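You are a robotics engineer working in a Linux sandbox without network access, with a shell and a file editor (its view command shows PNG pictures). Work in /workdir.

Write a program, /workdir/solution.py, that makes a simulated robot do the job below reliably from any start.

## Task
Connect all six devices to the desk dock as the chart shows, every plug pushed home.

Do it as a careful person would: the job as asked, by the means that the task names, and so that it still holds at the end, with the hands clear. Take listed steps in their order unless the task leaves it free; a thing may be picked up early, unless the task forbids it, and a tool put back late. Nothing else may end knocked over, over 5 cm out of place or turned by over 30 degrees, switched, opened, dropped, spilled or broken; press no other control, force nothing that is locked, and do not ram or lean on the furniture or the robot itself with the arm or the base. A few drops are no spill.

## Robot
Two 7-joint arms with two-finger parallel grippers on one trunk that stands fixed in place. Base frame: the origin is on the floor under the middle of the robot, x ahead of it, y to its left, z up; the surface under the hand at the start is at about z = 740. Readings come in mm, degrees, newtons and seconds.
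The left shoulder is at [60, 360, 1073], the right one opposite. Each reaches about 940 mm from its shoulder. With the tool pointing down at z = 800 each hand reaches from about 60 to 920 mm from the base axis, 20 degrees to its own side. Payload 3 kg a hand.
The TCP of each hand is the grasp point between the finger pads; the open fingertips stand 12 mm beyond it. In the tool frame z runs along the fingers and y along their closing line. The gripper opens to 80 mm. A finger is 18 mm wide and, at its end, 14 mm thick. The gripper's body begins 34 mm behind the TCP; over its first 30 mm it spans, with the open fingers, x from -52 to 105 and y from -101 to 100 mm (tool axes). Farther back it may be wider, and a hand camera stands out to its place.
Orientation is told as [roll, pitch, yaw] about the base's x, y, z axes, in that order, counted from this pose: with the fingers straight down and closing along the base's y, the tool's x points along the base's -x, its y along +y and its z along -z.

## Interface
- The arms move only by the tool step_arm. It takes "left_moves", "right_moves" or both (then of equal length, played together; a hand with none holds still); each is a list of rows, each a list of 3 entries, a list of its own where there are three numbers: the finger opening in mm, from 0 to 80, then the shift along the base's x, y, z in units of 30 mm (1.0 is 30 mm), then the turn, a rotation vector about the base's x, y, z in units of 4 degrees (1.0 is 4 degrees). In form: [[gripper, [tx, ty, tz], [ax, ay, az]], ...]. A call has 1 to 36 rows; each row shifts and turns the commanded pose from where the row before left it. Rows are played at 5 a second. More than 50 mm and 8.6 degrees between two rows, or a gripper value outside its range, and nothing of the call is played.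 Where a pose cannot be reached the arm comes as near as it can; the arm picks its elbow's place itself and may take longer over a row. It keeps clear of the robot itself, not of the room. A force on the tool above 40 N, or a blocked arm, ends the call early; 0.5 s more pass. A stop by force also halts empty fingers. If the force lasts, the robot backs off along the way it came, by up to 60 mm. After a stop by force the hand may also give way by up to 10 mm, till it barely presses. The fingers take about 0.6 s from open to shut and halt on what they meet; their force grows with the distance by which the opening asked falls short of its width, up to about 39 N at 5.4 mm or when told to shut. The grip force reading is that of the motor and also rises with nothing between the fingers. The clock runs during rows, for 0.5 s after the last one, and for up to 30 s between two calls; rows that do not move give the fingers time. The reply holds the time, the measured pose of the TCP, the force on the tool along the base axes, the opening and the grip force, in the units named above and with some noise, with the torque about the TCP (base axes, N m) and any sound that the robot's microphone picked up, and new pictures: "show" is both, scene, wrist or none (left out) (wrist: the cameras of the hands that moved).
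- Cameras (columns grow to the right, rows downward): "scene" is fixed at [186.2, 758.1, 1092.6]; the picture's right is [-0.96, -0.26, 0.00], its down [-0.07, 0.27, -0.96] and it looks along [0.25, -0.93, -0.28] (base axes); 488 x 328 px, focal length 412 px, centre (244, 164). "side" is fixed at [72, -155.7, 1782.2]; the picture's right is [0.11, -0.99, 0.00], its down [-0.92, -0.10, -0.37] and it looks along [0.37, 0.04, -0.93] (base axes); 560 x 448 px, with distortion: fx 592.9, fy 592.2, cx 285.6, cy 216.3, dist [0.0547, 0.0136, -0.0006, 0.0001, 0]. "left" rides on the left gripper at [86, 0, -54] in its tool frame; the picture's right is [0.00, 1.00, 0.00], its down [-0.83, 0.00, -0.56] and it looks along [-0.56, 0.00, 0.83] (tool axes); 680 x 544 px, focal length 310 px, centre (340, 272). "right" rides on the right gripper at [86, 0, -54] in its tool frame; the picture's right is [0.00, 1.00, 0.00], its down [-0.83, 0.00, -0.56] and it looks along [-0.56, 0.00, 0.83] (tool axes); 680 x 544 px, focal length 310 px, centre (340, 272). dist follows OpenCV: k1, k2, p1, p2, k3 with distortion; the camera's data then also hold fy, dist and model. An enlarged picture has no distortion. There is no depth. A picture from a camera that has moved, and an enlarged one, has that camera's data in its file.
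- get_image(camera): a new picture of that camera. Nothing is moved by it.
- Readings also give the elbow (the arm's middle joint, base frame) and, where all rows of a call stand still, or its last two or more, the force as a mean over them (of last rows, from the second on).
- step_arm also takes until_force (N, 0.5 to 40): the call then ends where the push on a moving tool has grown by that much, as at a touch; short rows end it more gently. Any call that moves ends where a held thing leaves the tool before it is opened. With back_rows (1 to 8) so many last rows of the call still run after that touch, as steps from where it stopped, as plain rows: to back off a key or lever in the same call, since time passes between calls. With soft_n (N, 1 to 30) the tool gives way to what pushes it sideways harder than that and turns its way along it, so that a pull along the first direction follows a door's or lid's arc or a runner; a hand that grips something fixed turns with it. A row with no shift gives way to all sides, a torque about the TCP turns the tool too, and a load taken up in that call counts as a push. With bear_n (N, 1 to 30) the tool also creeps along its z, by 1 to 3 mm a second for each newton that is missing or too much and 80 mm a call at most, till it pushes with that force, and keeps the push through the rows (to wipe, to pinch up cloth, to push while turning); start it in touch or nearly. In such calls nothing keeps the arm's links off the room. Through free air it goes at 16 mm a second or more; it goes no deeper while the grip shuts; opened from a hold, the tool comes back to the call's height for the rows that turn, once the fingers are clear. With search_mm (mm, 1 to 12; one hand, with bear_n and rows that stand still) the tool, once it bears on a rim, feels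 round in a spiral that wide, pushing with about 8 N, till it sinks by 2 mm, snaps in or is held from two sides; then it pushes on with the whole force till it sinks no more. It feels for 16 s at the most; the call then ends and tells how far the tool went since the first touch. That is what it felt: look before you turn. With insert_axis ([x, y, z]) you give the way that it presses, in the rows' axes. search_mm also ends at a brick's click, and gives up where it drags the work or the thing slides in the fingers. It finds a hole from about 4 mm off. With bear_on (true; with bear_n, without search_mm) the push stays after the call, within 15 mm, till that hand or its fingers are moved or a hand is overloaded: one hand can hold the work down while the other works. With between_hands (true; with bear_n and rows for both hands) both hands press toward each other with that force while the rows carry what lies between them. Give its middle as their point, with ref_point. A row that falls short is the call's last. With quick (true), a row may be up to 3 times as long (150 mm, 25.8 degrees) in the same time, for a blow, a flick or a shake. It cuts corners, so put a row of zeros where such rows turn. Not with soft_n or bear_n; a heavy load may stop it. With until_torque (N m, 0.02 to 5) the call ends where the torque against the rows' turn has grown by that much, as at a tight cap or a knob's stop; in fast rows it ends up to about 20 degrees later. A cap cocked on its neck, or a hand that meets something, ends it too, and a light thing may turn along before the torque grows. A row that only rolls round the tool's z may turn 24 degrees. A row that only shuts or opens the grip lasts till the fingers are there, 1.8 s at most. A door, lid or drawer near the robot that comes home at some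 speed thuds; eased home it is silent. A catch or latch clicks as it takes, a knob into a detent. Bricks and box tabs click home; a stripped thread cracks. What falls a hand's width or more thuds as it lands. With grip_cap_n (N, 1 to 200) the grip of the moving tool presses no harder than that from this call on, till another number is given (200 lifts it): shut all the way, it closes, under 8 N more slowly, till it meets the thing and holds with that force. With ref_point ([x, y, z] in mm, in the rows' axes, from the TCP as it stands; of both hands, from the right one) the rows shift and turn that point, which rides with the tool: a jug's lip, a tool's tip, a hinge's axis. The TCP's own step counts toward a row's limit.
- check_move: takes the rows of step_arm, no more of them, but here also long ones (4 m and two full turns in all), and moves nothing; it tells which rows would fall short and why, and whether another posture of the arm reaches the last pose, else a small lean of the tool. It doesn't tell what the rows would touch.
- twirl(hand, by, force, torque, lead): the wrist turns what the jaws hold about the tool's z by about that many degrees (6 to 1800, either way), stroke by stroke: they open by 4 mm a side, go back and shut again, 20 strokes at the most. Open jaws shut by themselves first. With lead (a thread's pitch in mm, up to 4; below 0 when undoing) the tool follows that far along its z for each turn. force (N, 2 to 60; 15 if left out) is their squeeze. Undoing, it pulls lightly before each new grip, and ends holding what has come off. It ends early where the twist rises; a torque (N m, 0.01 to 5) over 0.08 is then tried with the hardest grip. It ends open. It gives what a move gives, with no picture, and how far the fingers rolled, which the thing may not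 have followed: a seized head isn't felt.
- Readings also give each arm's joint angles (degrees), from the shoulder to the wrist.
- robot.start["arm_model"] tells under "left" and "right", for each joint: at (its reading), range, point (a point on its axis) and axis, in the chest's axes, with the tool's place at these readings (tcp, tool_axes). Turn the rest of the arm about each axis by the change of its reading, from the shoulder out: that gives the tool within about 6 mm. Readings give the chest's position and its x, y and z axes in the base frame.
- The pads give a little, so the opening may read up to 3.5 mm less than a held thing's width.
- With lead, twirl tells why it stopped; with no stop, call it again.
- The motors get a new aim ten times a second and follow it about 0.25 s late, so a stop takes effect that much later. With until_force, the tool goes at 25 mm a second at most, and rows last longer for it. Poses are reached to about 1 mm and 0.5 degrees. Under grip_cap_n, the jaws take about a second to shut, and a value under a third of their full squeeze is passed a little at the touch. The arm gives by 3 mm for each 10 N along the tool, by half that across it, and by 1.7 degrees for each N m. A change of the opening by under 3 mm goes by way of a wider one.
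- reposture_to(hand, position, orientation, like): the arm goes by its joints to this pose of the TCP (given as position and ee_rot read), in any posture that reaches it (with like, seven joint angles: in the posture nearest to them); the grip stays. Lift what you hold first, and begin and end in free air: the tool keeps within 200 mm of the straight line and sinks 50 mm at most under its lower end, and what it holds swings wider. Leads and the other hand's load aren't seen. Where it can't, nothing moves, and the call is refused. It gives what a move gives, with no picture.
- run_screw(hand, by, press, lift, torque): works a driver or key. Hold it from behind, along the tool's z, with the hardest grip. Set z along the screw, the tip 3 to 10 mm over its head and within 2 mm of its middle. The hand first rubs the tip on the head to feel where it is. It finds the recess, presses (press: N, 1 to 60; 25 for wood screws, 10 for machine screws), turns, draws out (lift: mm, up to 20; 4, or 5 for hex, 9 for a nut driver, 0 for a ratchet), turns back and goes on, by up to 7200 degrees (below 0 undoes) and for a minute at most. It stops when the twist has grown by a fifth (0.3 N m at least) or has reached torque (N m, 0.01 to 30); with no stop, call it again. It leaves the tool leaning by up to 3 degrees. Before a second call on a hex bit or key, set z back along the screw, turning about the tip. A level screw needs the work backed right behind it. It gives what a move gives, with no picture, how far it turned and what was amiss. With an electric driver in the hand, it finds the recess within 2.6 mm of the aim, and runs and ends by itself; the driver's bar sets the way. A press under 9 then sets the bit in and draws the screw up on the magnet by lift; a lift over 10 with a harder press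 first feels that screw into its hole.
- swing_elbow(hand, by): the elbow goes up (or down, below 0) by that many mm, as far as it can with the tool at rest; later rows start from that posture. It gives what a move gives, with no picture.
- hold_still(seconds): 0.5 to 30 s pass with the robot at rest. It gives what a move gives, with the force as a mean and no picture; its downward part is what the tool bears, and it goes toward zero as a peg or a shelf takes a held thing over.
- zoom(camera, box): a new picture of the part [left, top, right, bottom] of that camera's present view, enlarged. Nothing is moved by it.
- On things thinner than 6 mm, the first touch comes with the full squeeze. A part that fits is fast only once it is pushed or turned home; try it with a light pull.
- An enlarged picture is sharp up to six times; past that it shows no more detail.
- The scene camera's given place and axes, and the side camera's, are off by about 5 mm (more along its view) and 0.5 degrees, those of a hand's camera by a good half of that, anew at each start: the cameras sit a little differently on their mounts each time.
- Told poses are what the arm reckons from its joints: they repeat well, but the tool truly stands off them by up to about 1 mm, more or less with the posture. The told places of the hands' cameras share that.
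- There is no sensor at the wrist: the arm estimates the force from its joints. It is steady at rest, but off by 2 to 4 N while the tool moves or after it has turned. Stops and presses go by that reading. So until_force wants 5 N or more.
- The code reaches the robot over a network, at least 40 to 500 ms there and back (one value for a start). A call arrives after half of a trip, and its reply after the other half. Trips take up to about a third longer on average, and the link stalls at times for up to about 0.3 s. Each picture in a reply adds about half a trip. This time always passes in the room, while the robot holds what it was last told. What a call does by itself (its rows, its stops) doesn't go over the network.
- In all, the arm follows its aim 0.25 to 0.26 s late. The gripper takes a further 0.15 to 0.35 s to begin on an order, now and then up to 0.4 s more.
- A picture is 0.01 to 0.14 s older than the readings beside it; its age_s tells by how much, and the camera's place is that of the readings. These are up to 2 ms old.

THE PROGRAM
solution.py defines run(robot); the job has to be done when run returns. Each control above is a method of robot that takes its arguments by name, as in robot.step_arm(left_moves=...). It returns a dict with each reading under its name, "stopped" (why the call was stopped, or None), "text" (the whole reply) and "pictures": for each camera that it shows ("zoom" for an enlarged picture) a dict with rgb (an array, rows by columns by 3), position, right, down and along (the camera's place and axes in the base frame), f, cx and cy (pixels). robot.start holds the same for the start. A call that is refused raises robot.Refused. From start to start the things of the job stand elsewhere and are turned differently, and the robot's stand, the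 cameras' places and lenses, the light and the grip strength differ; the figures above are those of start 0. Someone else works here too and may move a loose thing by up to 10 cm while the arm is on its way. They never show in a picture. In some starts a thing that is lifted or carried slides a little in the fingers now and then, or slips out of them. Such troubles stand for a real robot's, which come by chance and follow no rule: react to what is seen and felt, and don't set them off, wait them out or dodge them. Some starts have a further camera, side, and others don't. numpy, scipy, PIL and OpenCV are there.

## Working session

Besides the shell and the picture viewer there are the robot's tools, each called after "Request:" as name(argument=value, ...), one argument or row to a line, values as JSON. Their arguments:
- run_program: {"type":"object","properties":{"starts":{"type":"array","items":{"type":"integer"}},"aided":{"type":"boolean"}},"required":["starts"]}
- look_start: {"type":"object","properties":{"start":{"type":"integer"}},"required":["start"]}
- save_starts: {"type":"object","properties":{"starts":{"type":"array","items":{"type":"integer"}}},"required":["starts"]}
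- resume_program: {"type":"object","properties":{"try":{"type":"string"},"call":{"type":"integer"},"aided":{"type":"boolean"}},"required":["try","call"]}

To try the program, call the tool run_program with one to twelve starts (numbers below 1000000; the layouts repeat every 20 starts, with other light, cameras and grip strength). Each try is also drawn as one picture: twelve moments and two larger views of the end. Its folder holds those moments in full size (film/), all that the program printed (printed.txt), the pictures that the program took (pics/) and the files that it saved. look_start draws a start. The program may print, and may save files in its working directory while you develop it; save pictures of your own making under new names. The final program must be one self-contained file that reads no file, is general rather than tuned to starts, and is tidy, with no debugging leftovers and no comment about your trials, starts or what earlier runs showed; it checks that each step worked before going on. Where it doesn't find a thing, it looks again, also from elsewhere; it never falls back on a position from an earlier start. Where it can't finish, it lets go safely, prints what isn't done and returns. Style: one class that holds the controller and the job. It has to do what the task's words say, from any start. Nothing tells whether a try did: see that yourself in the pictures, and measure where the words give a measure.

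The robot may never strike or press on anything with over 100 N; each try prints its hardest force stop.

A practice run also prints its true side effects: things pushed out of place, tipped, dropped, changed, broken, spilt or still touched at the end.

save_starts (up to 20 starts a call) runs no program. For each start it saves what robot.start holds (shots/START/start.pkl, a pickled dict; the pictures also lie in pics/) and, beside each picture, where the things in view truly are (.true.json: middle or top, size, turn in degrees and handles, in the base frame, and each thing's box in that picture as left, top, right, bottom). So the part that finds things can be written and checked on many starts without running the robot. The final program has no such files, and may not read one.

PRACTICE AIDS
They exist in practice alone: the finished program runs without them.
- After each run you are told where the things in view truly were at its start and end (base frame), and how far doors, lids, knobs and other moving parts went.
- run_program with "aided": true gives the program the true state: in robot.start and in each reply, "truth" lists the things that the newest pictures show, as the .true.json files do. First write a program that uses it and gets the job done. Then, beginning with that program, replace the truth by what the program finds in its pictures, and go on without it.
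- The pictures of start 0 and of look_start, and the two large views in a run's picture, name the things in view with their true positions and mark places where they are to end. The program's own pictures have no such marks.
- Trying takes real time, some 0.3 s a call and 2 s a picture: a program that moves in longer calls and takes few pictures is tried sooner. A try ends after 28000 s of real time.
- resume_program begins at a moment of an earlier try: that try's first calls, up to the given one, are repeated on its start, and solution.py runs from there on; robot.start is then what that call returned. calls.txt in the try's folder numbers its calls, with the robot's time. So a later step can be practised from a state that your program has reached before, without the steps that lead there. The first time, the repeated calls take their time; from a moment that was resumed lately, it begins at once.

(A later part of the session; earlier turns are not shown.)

```bash
cd /workdir; ls; ls dev; wc -l dev/p1.py dev/p2.py; cat dev/p1.py
```

```text
dev
mont.py
pics
runs
shots
solution.py
start0
v
ba.py
build.py
c1.py
c2.py
cal.pkl
dbg.py
dv.py
e1.py
e2.py
e3.py
e4.py
e5.py
e6.py
e7.py
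e8.py
e9.py
geo.py
k2.py
k3.py
k4.py
kin.py
lib.py
meas.py
p1.py
p1_old.py
p2.py
poses.pkl
see.py
sv.py
t1.py
t2.py
t3.py
t4.py
t5.py
t6.py
t7.py
top.py
vall.py
vx.py
  517 dev/p1.py
  499 dev/p2.py
 1016 total
"""Connects six devices to a desk dock with two arms and their hand cameras.

Lengths are in mm, angles in degrees. A thing's pose is (x, y, yaw) of the middle of its front on
the desk: for a device the face with the port, for a plug the end of its body that carries the tip.
A hand's pose is (position, rotation matrix); its lean is how far it tilts back toward the robot.
"""
import itertools
from types import SimpleNamespace as Thing

import cv2
import numpy as np
from scipy.optimize import linear_sum_assignment
from scipy.spatial import ConvexHull
from scipy.spatial.transform import Rotation

DESK = 740.
AHEAD, LEFT, UP = np.eye(3)
HANDS = {'left': 1, 'right': -1}

# Colours are tones: log brightness, redness and yellowness, counted from the grey of the fingers.
TONE = np.float32([[1 / 3, 1 / 3, 1 / 3], [1, -1, 0], [0, 1, -1]])
WOOD = Thing(tone=(-.75, .26, .37), spread=(.5, .06, .1))

# The chart: each lead, the device that it serves, its plug and the outline of its ports.
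LEADS = {
    'black': Thing(device='power bank', width=12, height=11, tip=9, port=(8., 8.),
                   tone=(-1.45, .05, .03), spread=(.35, .07, .09)),
    'blue': Thing(device='drive', width=16, height=11, tip=9, port=(14.6, 7.),
                  tone=(-.8, -.42, -.5), spread=(.5, .2, .2)),
    'yellow': Thing(device='router', width=16, height=14, tip=13, port=(14.4, 10.6),
                    tone=(-.5, .21, 1.3), spread=(.5, .1, .33)),
    'white': Thing(device='projector', width=20, height=11, tip=9, port=(16.6, 7.),
                   tone=(-.1, .05, .08), spread=(.3, .06, .08)),
    'red': Thing(device='microphone', width=12, height=11, tip=7, port=(10.9, 5.1),
                 tone=(-1.1, 1.15, .14), spread=(.5, .33, .16)),
    'green': Thing(device='speaker', width=12, height=11, tip=14, port=(6., 6.),
                   tone=(-1.05, -.55, .58), spread=(.5, .24, .2))}
BODY, BOOT = 28., 9.
PORT_HEIGHT, BAR_HEIGHT = 28., 10.5
DOCK_PORTS = (95., 57., 19., -19., -57., -95.)

# Width, depth, height, tone of the top, and parts that stand out (x0, x1, y0, y1, z0, z1, radius).
DEVICES = {
    'dock': (236, 84, 62, (-1.05, .04, .03), []),
    'speaker': (70, 78, 116, (-.25, .29, .1), [(-4, 0, -28, 28, 48, 106, 1)]),
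    'projector': (72, 92, 78, (-.15, .08, .19), [(-6, 0, -32, -2, 42, 72, 1)]),
    'drive': (48, 94, 118, (-1.46, .05, .05), []),
    'power bank': (66, 84, 62, (-.5, .03, .03), []),
    'router': (72, 84, 132, (0, .04, .07), [(68, 76, 18, 26, 132, 198, 3), (68, 76, -26, -18, 132, 198, 3)]),
    'microphone': (66, 72, 54, (-1.6, .06, .05), [(14.5, 57.5, -21.5, 21.5, 80, 176, 21.4)])}

# The hand as convex parts in the tool frame; the y of a finger's parts counts from its pad.
FINGER = [np.array([(x, y, z) for x in (-9, 9) for y, z in ((0, 11.7), (14, 11.7), (0, -6), (14.5, -6))]),
          np.array([(x, y, z) for x in (-11, 11) for y, z in ((8, -7), (16, -7), (17, -36), (44, -29), (44, -36))])]
PALM = [np.array(list(itertools.product((-23, 23), (-101, 101), (-35, -100)))),
        np.array(list(itertools.product((-52, -23), (-15, 15), (-45, -82)))),
        np.array([(x, y, z) for y in (-22, 22) for x, z in ((88, -48), (105, -69), (85, -95), (23, -95), (23, -72))]),
        np.array(list(itertools.product((-50, 50), (-50, 50), (-100, -260))))]
CAMERA = np.array([86., 0., -54.])
PAD_EDGES = np.array([[[9, 9.6, 8.2], [9, 9.6, -5.9]], [[9, 8.45, -6.05], [-9, 8.45, -6.1]],
                      [[-9, 8.45, -5.7], [-9, .4, -5.55]], [[7.5, 9.7, 10.6], [7, .3, 10.6]]])
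PAD_MIDDLE = np.array([9., 4., -3.])
FINGER_GREY = np.array([(9, y, z) for y, z in ((12, 4), (12, 0), (12, -3), (15, -9), (18, -12), (21, -15))])


def heading(yaw):
    return np.array([np.cos(np.radians(yaw)), np.sin(np.radians(yaw)), 0.])


def tool_axes(roll, pitch, yaw):
    return Rotation.from_euler('xyz', [roll, pitch, yaw], degrees=True).as_matrix() * [-1, 1, -1]


def stance(position, lean, yaw=0.):
    return np.array(position, float), tool_axes(0, -lean, yaw)


def lean_of(pose):
    return np.degrees(np.arcsin(-pose[1][2, 0]))


def moved(pose, shift):
    return pose[0] + shift, pose[1]


def offset(start, goal):
    """The shift and the turn, as a rotation vector, that lead from one hand pose to another."""
    return goal[0] - start[0], Rotation.from_matrix(goal[1] @ start[1].T).as_rotvec(degrees=True)


def along(route):
    """Closely spaced hand poses along a route."""
    poses = [route[0]]
    for start, goal in zip(route, route[1:]):
        shift, turn = offset(start, goal)
        count = int(max(np.linalg.norm(shift) / 10, np.linalg.norm(turn) / 4)) + 1
        poses += [(start[0] + t * shift, Rotation.from_rotvec(t * turn, degrees=True).as_matrix() @ start[1])
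                  for t in np.arange(1, count + 1) / count]
    return poses


def holding(grip, pose, height, gap=0.):
    """The hand's pose that has the gripped thing at that pose and height, or gap short of it."""
    return stance(spot(pose, grip.ahead - gap, 0, height + grip.above), grip.lean, pose[2])


def placed(points, poses):
    """Points of a thing's own frame in the base frame, one set for each pose."""
    poses = np.atleast_2d(poses)
    c, s = np.cos(np.radians(poses[:, 2:])), np.sin(np.radians(poses[:, 2:]))
    x, y, z = np.reshape(points, (-1, 3)).T
    return np.stack([poses[:, :1] + c * x - s * y, poses[:, 1:2] + s * x + c * y, DESK + z + 0 * c], -1)


def spot(pose, x, y, z):
    return placed([x, y, z], pose)[0, 0]


def local(points, pose):
    return (points - [pose[0], pose[1], DESK]) @ np.array([heading(pose[2]), heading(pose[2] + 90), UP]).T


def block(x0, x1, y0, y1, z0, z1, radius):
    low, high = np.array([x0, y0, z0], float), np.array([x1, y1, z1], float)
    return Thing(middle=(low + high) / 2, half=(high - low) / 2, radius=radius)


def corners(box):
    return box.middle + box.half * np.array(list(itertools.product((-1, 1), repeat=3)))


def skin(box, pitch):
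    """Points spread over a rounded box."""
    grid = np.stack(np.meshgrid(*[np.linspace(-h, h, int(2 * h / pitch) + 2) for h in box.half]), -1)
    points = grid[(np.abs(grid) >= box.half - 1e-6).any(-1)]
    core = np.clip(points, box.radius - box.half, box.half - box.radius)
    return box.middle + core + box.radius * (points - core) / np.linalg.norm(points - core, axis=1, keepdims=True)


def outline(box, eye, count=8):
    """The silhouette of a rounded box as seen from eye: points and their outward normals."""
    core, points, normals = box.half - box.radius, [], []
    for k, sign in itertools.product(range(3), itertools.product((-1, 1), repeat=2)):
        across = [(k + 1) % 3, (k + 2) % 3]
        corner = box.middle[across] + core[across] * sign
        a, b = corner - eye[across]
        if core[k] >= 1 and a * b * sign[0] * sign[1] < 0:
            line, normal = np.zeros((2, count, 3))
            line[:, across], line[:, k] = corner, box.middle[k] + core[k] * np.linspace(-1, 1, count)
            normal[:, across] = np.abs([b, a]) * sign / np.hypot(a, b)
            points.append(line + box.radius * normal)
            normals.append(normal)
    return np.reshape(points, (-1, 3)), np.reshape(normals, (-1, 3))


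def project(view, points):
    q = (points - view.eye) @ view.axes.T
    return view.centre + view.f * q[..., :2] / np.maximum(q[..., 2:], 1.) - .5


def sample(image, pixels):
    return cv2.remap(image, pixels.astype(np.float32), None, cv2.INTER_LINEAR)


def softened(view, image, size, place):
    """The image blurred to suit details of that size in mm at that place."""
    return cv2.GaussianBlur(image, (0, 0), max(.6 * size * view.f / np.linalg.norm(view.eye - place), .3))


def visible(view, points, things, margin=0.):
    """Which points are in the picture and behind neither the hand nor one of the things."""
    seen = sample(view.clear, project(view, points)) > .99
    for thing in things:
        start = local(view.eye, thing.pose)
        way = local(points, thing.pose) - start + 1e-6
        for box in thing.boxes:
            a, b = ((box.middle + side * (box.half + margin) - start) / way for side in (-1, 1))
            near, far = np.minimum(a, b).max(-1), np.maximum(a, b).min(-1)
            seen &= ~((near < far) & (near < .99) & (far > 0))
    return seen


def likeness(tones, tone, spread):
    return np.exp(-.5 * (((tones - np.float32(tone)) / np.float32(spread)) ** 2).sum(-1))


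def level(area, height, cell):
    x, y = np.mgrid[area[0]:area[1]:cell, area[2]:area[3]:cell]
    return np.stack([x, y, np.full_like(x, DESK + height)], -1)


def climb(score, start, steps, reach=2, rounds=2):
    """Maximises a score, which takes many candidates at once, on ever finer grids."""
    grid = np.array(list(itertools.product(*[range(-reach, reach + 1) if step else [0] for step in steps])))
    grid, best = grid[np.argsort(np.abs(grid).sum(1), kind='stable')], np.array(start, float)
    for k in range(rounds):
        tried = best + grid * np.array(steps) / 2 ** k
        values = score(tried)
        best = tried[np.argmax(values)]
    return best, values.max()


def on_finger(points, side, opening):
    return (points + LEFT * opening / 2) * [1, side, 1]


class DockJob:
    def __init__(self, robot):
        self.robot, self.state = robot, robot.start
        self.opening = dict.fromkeys(HANDS, 80.)
        self.load = dict.fromkeys(HANDS)
        self.mount, self.grey = {}, {}
        self.finger_planes, self.palm_planes = ([np.unique(ConvexHull(part).equations.round(4), axis=0)
                                                 for part in parts] for parts in (FINGER, PALM))
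        self.devices = {name: self.new_device(name) for name in DEVICES}
        self.dock = self.devices['dock']
        self.rail = self.middle = None
        self.ports = [Thing(colour=colour, device=device, offset=place, filled=False, tries=0)
                      for (colour, lead), socket in zip(LEADS.items(), DOCK_PORTS)
                      for device, place in ((self.dock, socket), (self.devices[lead.device], 0.))
                      if device.name != 'power bank']
        self.plugs = []
        self.cables = np.zeros((0, 3))

    # ------------------------------------------------------------------ the things on the desk

    @staticmethod
    def new_device(name):
        width, depth, height, tone, parts = DEVICES[name]
        boxes = [block(0, depth, -width / 2, width / 2, 0, height, 4.)] + [block(*part) for part in parts]
        return Thing(name=name, width=width, depth=depth, height=height, tone=tone, boxes=boxes, pose=None,
                     seated=False, skin=np.vstack([skin(box, 5.) for box in boxes]))

    @staticmethod
    def new_plug(colour, pose, axis=None):
        lead = LEADS[colour]
        w, h = lead.width / 2, lead.height / 2
        z = h if axis is None else axis
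        boxes = [block(-BODY, 0, -w, w, z - h, z + h, 1.8), block(-BODY - BOOT, -BODY, -3.5, 3.5, z - 3.5, z + 3.5, 1),
                 block(0, lead.tip, 3 - w, w - 3, z - 3, z + 3, 1)]
        return Thing(colour=colour, lead=lead, pose=np.array(pose, float), axis=z, boxes=boxes,
                     skin=np.vstack([skin(box, 3.) for box in boxes]))

    @staticmethod
    def port_pose(port):
        return np.r_[spot(port.device.pose, 0, port.offset, 0)[:2], port.device.pose[2]]

    def standing(self, but=None):
        return [device for device in self.devices.values() if device.pose is not None and device is not but]

    def plugged(self):
        return [self.new_plug(port.colour, self.port_pose(port), PORT_HEIGHT) for port in self.ports if port.filled]

    def obstacles(self, *but):
        """Points on everything that the hand has to keep clear of."""
        things = [thing for thing in self.standing() + self.plugs + self.plugged()
                  if not any(thing is other for other in but)]
        clouds = [placed(thing.skin, thing.pose)[0] for thing in things]
        if self.rail is not None:
            across, along = (a.reshape(-1, 1) for a in np.mgrid[-225:226:10, 0:390:10])
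            chart = across * LEFT + along * (.57 * AHEAD + .82 * UP)
            rail = skin(block(0, 9, -460, 460, 40, 50, 1), 8.)
            clouds.append(np.vstack([chart, rail]) + [self.rail, self.middle, DESK])
        return np.vstack(clouds + [np.zeros((0, 3))])

    def clearance(self, poses, opening, cloud, load=None):
        """For each pose, how far the hand and what it holds stay from the cloud, 30 mm at most."""
        rooms = []
        for position, axes in poses:
            near = (cloud[np.abs(cloud - position - 30 * UP).max(1) < 220] - position) @ axes
            folded = np.c_[near[:, 0], np.abs(near[:, 1]) - opening / 2, near[:, 2]]
            parts = [(folded, p) for p in self.finger_planes] + [(near, p) for p in self.palm_planes]
            rooms.append(min((planes[:, :3] @ points.T + planes[:, 3:]).max(0).min(initial=30.)
                             for points, planes in parts + ([(near, load.planes)] if load else [])))
        return np.array(rooms)

    @staticmethod
    def as_load(thing, pose):
        """A thing's hull in the frame of a hand at that pose."""
        points = (placed([corners(box) for box in thing.boxes], thing.pose)[0] - pose[0]) @ pose[1]
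        return Thing(thing=thing, corners=points, planes=np.unique(ConvexHull(points).equations.round(4), axis=0))

    # ------------------------------------------------------------------ pictures

    def look(self, hand, target=None, zoom=1):
        """A picture from the hand's camera, enlarged about target if asked, with its place put right."""
        if target is None:
            picture = self.robot.get_image(camera=hand)['pictures'][hand]
        else:
            position, axes = self.pose(hand)
            x, y, z = (target - position) @ axes - CAMERA
            middle = np.array([340, 272]) + 310 * np.array([y, -.827 * x - .563 * z]) / (.827 * z - .563 * x)
            size = np.array([5, 4]) * round(136 / zoom)
            corner = np.clip(middle - size / 2, 0, [680, 544] - size).astype(int)
            picture = self.robot.zoom(camera=hand, box=[*corner.tolist(), *(corner + size).tolist()])['pictures']['zoom']
        u, _, v = np.linalg.svd(np.array([picture[k] for k in ('right', 'down', 'along')], float))
        view = Thing(hand=hand, rgb=picture['rgb'], eye=np.array(picture['position'], float), axes=u @ v, f=picture['f'],
                     centre=np.array([picture['cx'], picture['cy']]), pose=self.pose(hand),
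                     opening=self.state[hand + '_gripper_width'], load=self.load[hand])
        return self.develop(view)

    def develop(self, view):
        hand, (tcp, axes) = view.hand, view.pose
        tones = np.log(cv2.GaussianBlur(view.rgb.astype(np.float32), (0, 0), .6) + 4) @ TONE.T
        if hand not in self.mount:
            self.mount[hand] = self.mount_error(view, tones[..., 0])
        sight = (tcp - view.eye) / np.linalg.norm(tcp - view.eye)
        view.eye = view.eye + axes @ self.mount[hand][:3]
        view.axes = view.axes @ Rotation.from_rotvec(sight * self.mount[hand][3], degrees=True).as_matrix().T
        if hand not in self.grey:
            spots = np.array([on_finger(FINGER_GREY, side, view.opening) for side in (-1, 1)])
            self.grey[hand] = np.median(sample(tones, project(view, tcp + spots @ axes.T)), (0, 1))
        view.tones = tones - self.grey[hand]
        view.clear, view.shares = np.ones(tones.shape[:2], np.float32), None
        parts = [on_finger(part, side, view.opening) for part in FINGER for side in (-1, 1)]
        for part in parts + [np.maximum(PALM[0], [-99, -999, -60])] + ([view.load.corners] if view.load else []):
            hull = cv2.convexHull(project(view, tcp + part @ axes.T).round().astype(np.int32))
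            cv2.fillConvexPoly(view.clear, hull, 0)
        view.clear = cv2.erode(view.clear, np.ones((7, 7), np.uint8))
        return view

    @staticmethod
    def mount_error(view, brightness):
        """How the camera sits off its told place (shift, roll), from the edges of the finger pads."""
        tcp, axes = view.pose
        points, inward = [], []
        for side, (a, b) in itertools.product((-1, 1), PAD_EDGES):
            line = tcp + on_finger(np.vstack([np.linspace(a, b, 10)[1:-1], PAD_MIDDLE]), side, view.opening) @ axes.T
            pixels = project(view, line)
            normal = (pixels[-2] - pixels[0])[::-1] * [1, -1]
            points.append(line[:-1])
            inward += [normal * np.sign(normal @ (pixels[-1] - pixels[0])) / np.linalg.norm(normal)] * 8
        points, inward = np.vstack(points), np.array(inward)
        swing = np.radians(np.cross((tcp - view.eye) / np.linalg.norm(tcp - view.eye), points - tcp))
        weights, error = np.tile(np.repeat([1, 1, .5, .5], 8), 2), np.zeros(4)
        for gap, steps, reach, rounds in ((3., (1.5, 1.5, 1.5, 0), 7, 1), (1., (.4, .4, .4, .2), 2, 4)):
            soft = cv2.GaussianBlur(brightness, (0, 0), gap * .6)

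            def score(errors):
                pixels = project(view, points - errors[:, None, :3] @ axes.T - errors[:, None, 3:] * swing)
                return (sample(soft, pixels - gap * inward) - sample(soft, pixels + gap * inward)) @ weights
            error, _ = climb(score, error, steps, reach, rounds)
        return error

    @staticmethod
    def share(view, colour):
        """For each pixel, how surely it shows that lead, or the desk, rather than something else."""
        if view.shares is None:
            odds = {name: likeness(view.tones, kind.tone, kind.spread) ** .5 for name, kind in {**LEADS, 'wood': WOOD}.items()}
            total = sum(odds.values()) + .03
            view.shares = {name: odd / total for name, odd in odds.items()}
        return view.shares[colour]

    # ------------------------------------------------------------------ finding devices

    def fit_device(self, views, device, pose, gaps):
        """Moves the device's outline onto the edges in the pictures; gives its pose and the contrast."""
        others, quality = self.standing(device) + self.plugged(), 0.
        if self.rail is not None:
            others.append(Thing(pose=(self.rail, self.middle, 0), boxes=[block(4, 9, -449, 449, 0, 50, 0)]))
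        boxes = [box for box in device.boxes if box.half.min() > 10]
        for gap in gaps:
            seen = []
            for view in views:
                soft = softened(view, view.tones, gap, spot(pose, 0, 0, device.height / 2)) * np.float32([1, 2, 2])
                for box in boxes:
                    points, normals = outline(box, local(view.eye, pose), 10)
                    own = Thing(pose=pose, boxes=[other for other in boxes if other is not box])
                    use = visible(view, placed(points, pose), others + [own])[0]
                    if use.sum() >= 5:
                        seen.append((view, soft, (points - gap * normals)[use], (points + gap * normals)[use]))
            if not seen:
                return pose, 0.

            def score(poses):
                steps = [sample(soft, project(view, placed(inner, poses))) - sample(soft, project(view, placed(outer, poses)))
                         for view, soft, inner, outer in seen]
                return np.sqrt(np.linalg.norm(np.hstack(steps), axis=-1)).mean(1)
            pose, quality = climb(score, pose, np.array([.8, .8, 80 / max(device.width, device.depth)]) * gap)
        return pose, quality

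    def find_device(self, views, device):
        """Searches the desk for a top of the device's colour and size; tells whether there is one."""
        cell, others = 3., self.standing(device)
        area = (400, 1000, -700, 650) if self.rail is None else (self.rail - 290, self.rail + 240, self.middle - 600, self.middle + 560)
        plane, votes, count = level(area, device.height, cell), 0., .3
        for view in views:
            seen = visible(view, plane, others)
            votes = votes + seen * likeness(sample(view.tones, project(view, plane)), device.tone, (.35, .06, .07))
            count = count + seen
        chart = (votes / count).astype(np.float32)
        if self.rail is not None:
            chart[(plane[..., 0] > self.rail + 10) & (np.abs(plane[..., 1] - self.middle) < 200)] = 0
        for other in others:
            q = local(plane, other.pose)
            chart[(np.abs(q[..., 0] - other.depth / 2) < other.depth / 2) & (np.abs(q[..., 1]) < other.width / 2)] = 0
        reach = int(np.hypot(device.depth, device.width) / 2 / cell) + 6
        around, yaws, fits = level(np.array([-reach, reach + .5] * 2) * cell, 0, cell), np.arange(-48, 49, 6.), []
        for yaw in yaws:
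            out = (np.abs(local(around, (0, 0, yaw))[..., :2]) - [device.depth / 2, device.width / 2]).max(-1)
            inside, ring = out < -cell / 2, (out > cell) & (out < 15)
            fits.append(cv2.filter2D(chart, -1, np.float32(inside / inside.sum() - ring / ring.sum()), borderType=cv2.BORDER_CONSTANT))
        fits, tried = np.array(fits), []
        for _ in range(4):
            k, i, j = np.unravel_index(np.argmax(fits), fits.shape)
            if tried and fits[k, i, j] < .7 * tried[0][2]:
                break
            pose = np.r_[plane[i, j, :2] - heading(yaws[k])[:2] * device.depth / 2, yaws[k]]
            tried.append((*self.fit_device(views, device, pose, (5, 3, 1.5, 1)), fits[k, i, j]))
            fits[max(k - 2, 0):k + 3, max(i - 5, 0):i + 6, max(j - 5, 0):j + 6] = 0
        pose, device.quality, device.match = max(tried, key=lambda t: t[1] + .3 * t[2])
        if device.match < .22 or device.quality < .36:
            return False
        device.pose = pose
        return True

    def find_port(self, view, port, reach):
        """How far to the left of its supposed place the port is seen, and how clearly."""
        pose, half = self.port_pose(port), np.array(LEADS[port.colour].port) / 2
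        if half[0] == half[1]:
            normals = np.array([heading(a)[:2] for a in range(0, 360, 15)])
            rim = normals * half
        else:
            along = np.linspace(-.6, .6, 6)
            rim = np.array([p for s in (-1, 1) for t in along for p in ((s, t), (t, s))])
            normals, rim = np.trunc(rim), rim * half
        rim, hole = (np.c_[np.zeros(len(rim)), rim - inset * normals + [0, PORT_HEIGHT]] for inset in (.3, 1.5))
        soft = softened(view, np.ascontiguousarray(view.tones[..., 0]), .3, spot(pose, 0, 0, PORT_HEIGHT))

        def score(shifts):
            shifts = shifts[:, :1, None] * heading(pose[2] + 90) + shifts[:, 1:, None] * UP
            a, b = (project(view, placed(points, pose) + shifts) for points in (rim, hole))
            seen = sample(view.clear, a) > .99
            return (seen * np.tanh(3 * (sample(soft, a) - sample(soft, b)))).sum(1) / np.maximum(seen.sum(1), 14)
        grid = np.mgrid[-reach:reach + .01:.4, -4:4.01:.4].reshape(2, -1).T
        return climb(score, grid[np.argmax(score(grid))], (.15, .15), 2, 1)

    # ------------------------------------------------------------------ finding plugs

    def plug_score(self, views, plug, things, gap):
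        """A batched score of poses near the plug's: its colour inside the outline and on the lead, not beyond."""
        axis, terms = plug.boxes[0].middle[2], []
        tail = np.array([(-BODY - d, 0, axis - d / 12) for d in (3, 6, 9, 12, 16, 20)])
        nose = np.array([(plug.lead.tip + d, 0, axis - d / 12) for d in (2, 5, 8, 11, 14, 17)])
        for view, soft in views:
            points, normals = outline(plug.boxes[0], local(view.eye, plug.pose), 6)
            inner, outer = np.vstack([points - gap * normals, tail]), np.vstack([points + gap * normals, nose])
            weight = np.r_[np.ones(len(points)), np.full(len(tail), .6)]
            terms.append((view, soft, inner, outer, weight * visible(view, placed(inner, plug.pose), things)[0], weight.sum()))
        total = max(sum(term[4].sum() for term in terms), .8 * terms[0][5])

        def score(poses):
            return sum((sample(soft, project(view, placed(inner, poses))) - sample(soft, project(view, placed(outer, poses)))) @ weight
                       for view, soft, inner, outer, weight, _ in terms) / total
        return score

    def fit_plug(self, views, plug, things, gaps):
        for gap in gaps:
            soft = [(view, softened(view, self.share(view, plug.colour), gap * .6, spot(plug.pose, 0, 0, 0))) for view in views]
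            plug.pose, plug.quality = climb(self.plug_score(soft, plug, things, gap), plug.pose, np.array([.7, .6, 2]) * gap)
        return plug

    def find_plugs(self, views, colour, plane, chart):
        """The loose plugs that explain the blobs in a colour's chart of the desk."""
        things, found = self.standing() + self.plugged(), []
        blobs = cv2.GaussianBlur(cv2.morphologyEx(chart, cv2.MORPH_OPEN, np.ones((5, 5), np.uint8)), (0, 0), 4)
        for _ in range(5):
            i, j = np.unravel_index(np.argmax(blobs), blobs.shape)
            if blobs[i, j] < .1:
                break
            place = plane[i, j]
            blobs[np.linalg.norm(plane - place, axis=-1) < 20] = 0
            near = [view for view in views if visible(view, place[None, None], things)[0, 0]] or views
            near = sorted(near, key=lambda view: np.linalg.norm(view.eye - place))[:2]
            soft = [(view, softened(view, self.share(view, colour), 1.5, place)) for view in near]
            plug, tried = self.new_plug(colour, (0, 0, 0)), []
            for yaw in range(-105, 106, 15):
                plug.pose = np.r_[place[:2] + heading(yaw)[:2] * BODY / 2, yaw]
                tried.append(climb(self.plug_score(soft, plug, things, 2.5), plug.pose, (2.5, 2.5, 0), 3, 1))
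            plug.pose = max(tried, key=lambda t: t[1])[0]
            found.append(self.fit_plug(near, plug, things, (2.5, 1.5, 1)))
            plug.quality = self.plug_score(soft, plug, things, 2.5)(plug.pose[None])[0]
        return found

    def loose(self, colour):
        return [plug for plug in self.plugs if plug.colour == colour]

    def open_ports(self, colour):
        return [port for port in self.ports if port.colour == colour and not port.filled]

    def scan(self, views, area):
        """Brings the loose plugs and the cables in an area of the desk up to date."""
        things, plane, plugs = self.standing() + self.plugged(), level(area, 6, 1.5), []
        weights = [visible(view, plane, things, 2.) * (100 / np.linalg.norm(plane - view.eye, axis=-1)) ** 6 for view in views]
        pixels, total = [project(view, plane) for view in views], sum(weights)

        def chart(colour):
            votes = sum(weight * sample(self.share(view, colour), p) for view, weight, p in zip(views, weights, pixels))
            return np.float32(votes / (total + 1e-12))

        def in_sight(plug):
            points = placed(corners(plug.boxes[0]), plug.pose)
            inside = (points[..., :2] > area[::2]).all() and (points[..., :2] < area[1::2]).all()
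            return inside and any(visible(view, points, things).all() for view in views)
        for colour in LEADS:
            wanted, kept = len(self.open_ports(colour)), []
            found = self.find_plugs(views, colour, plane, chart(colour)) if wanted else []
            self.note('  cand', colour, [(p.pose.round().tolist(), round(p.quality, 2)) for p in found]) if found else 0  #D
            found = sorted((plug for plug in found if plug.quality > .3), key=lambda plug: -plug.quality)
            for plug in found + [plug for plug in self.loose(colour) if not in_sight(plug)]:
                middle = spot(plug.pose, -BODY / 2, 0, 0)
                if all(np.linalg.norm(middle - spot(other.pose, -BODY / 2, 0, 0)) > 18 for other in kept):
                    kept.append(plug)
            plugs += sorted(kept, key=lambda plug: -plug.quality)[:wanted]
        self.plugs = plugs
        bare = np.all([visible(view, plane, plugs, 2.) | (weight < total / 2) for view, weight in zip(views, weights)], 0)
        self.cables = plane[(chart('wood') < .3) & (total > 0) & bare] - 1.5 * UP
```

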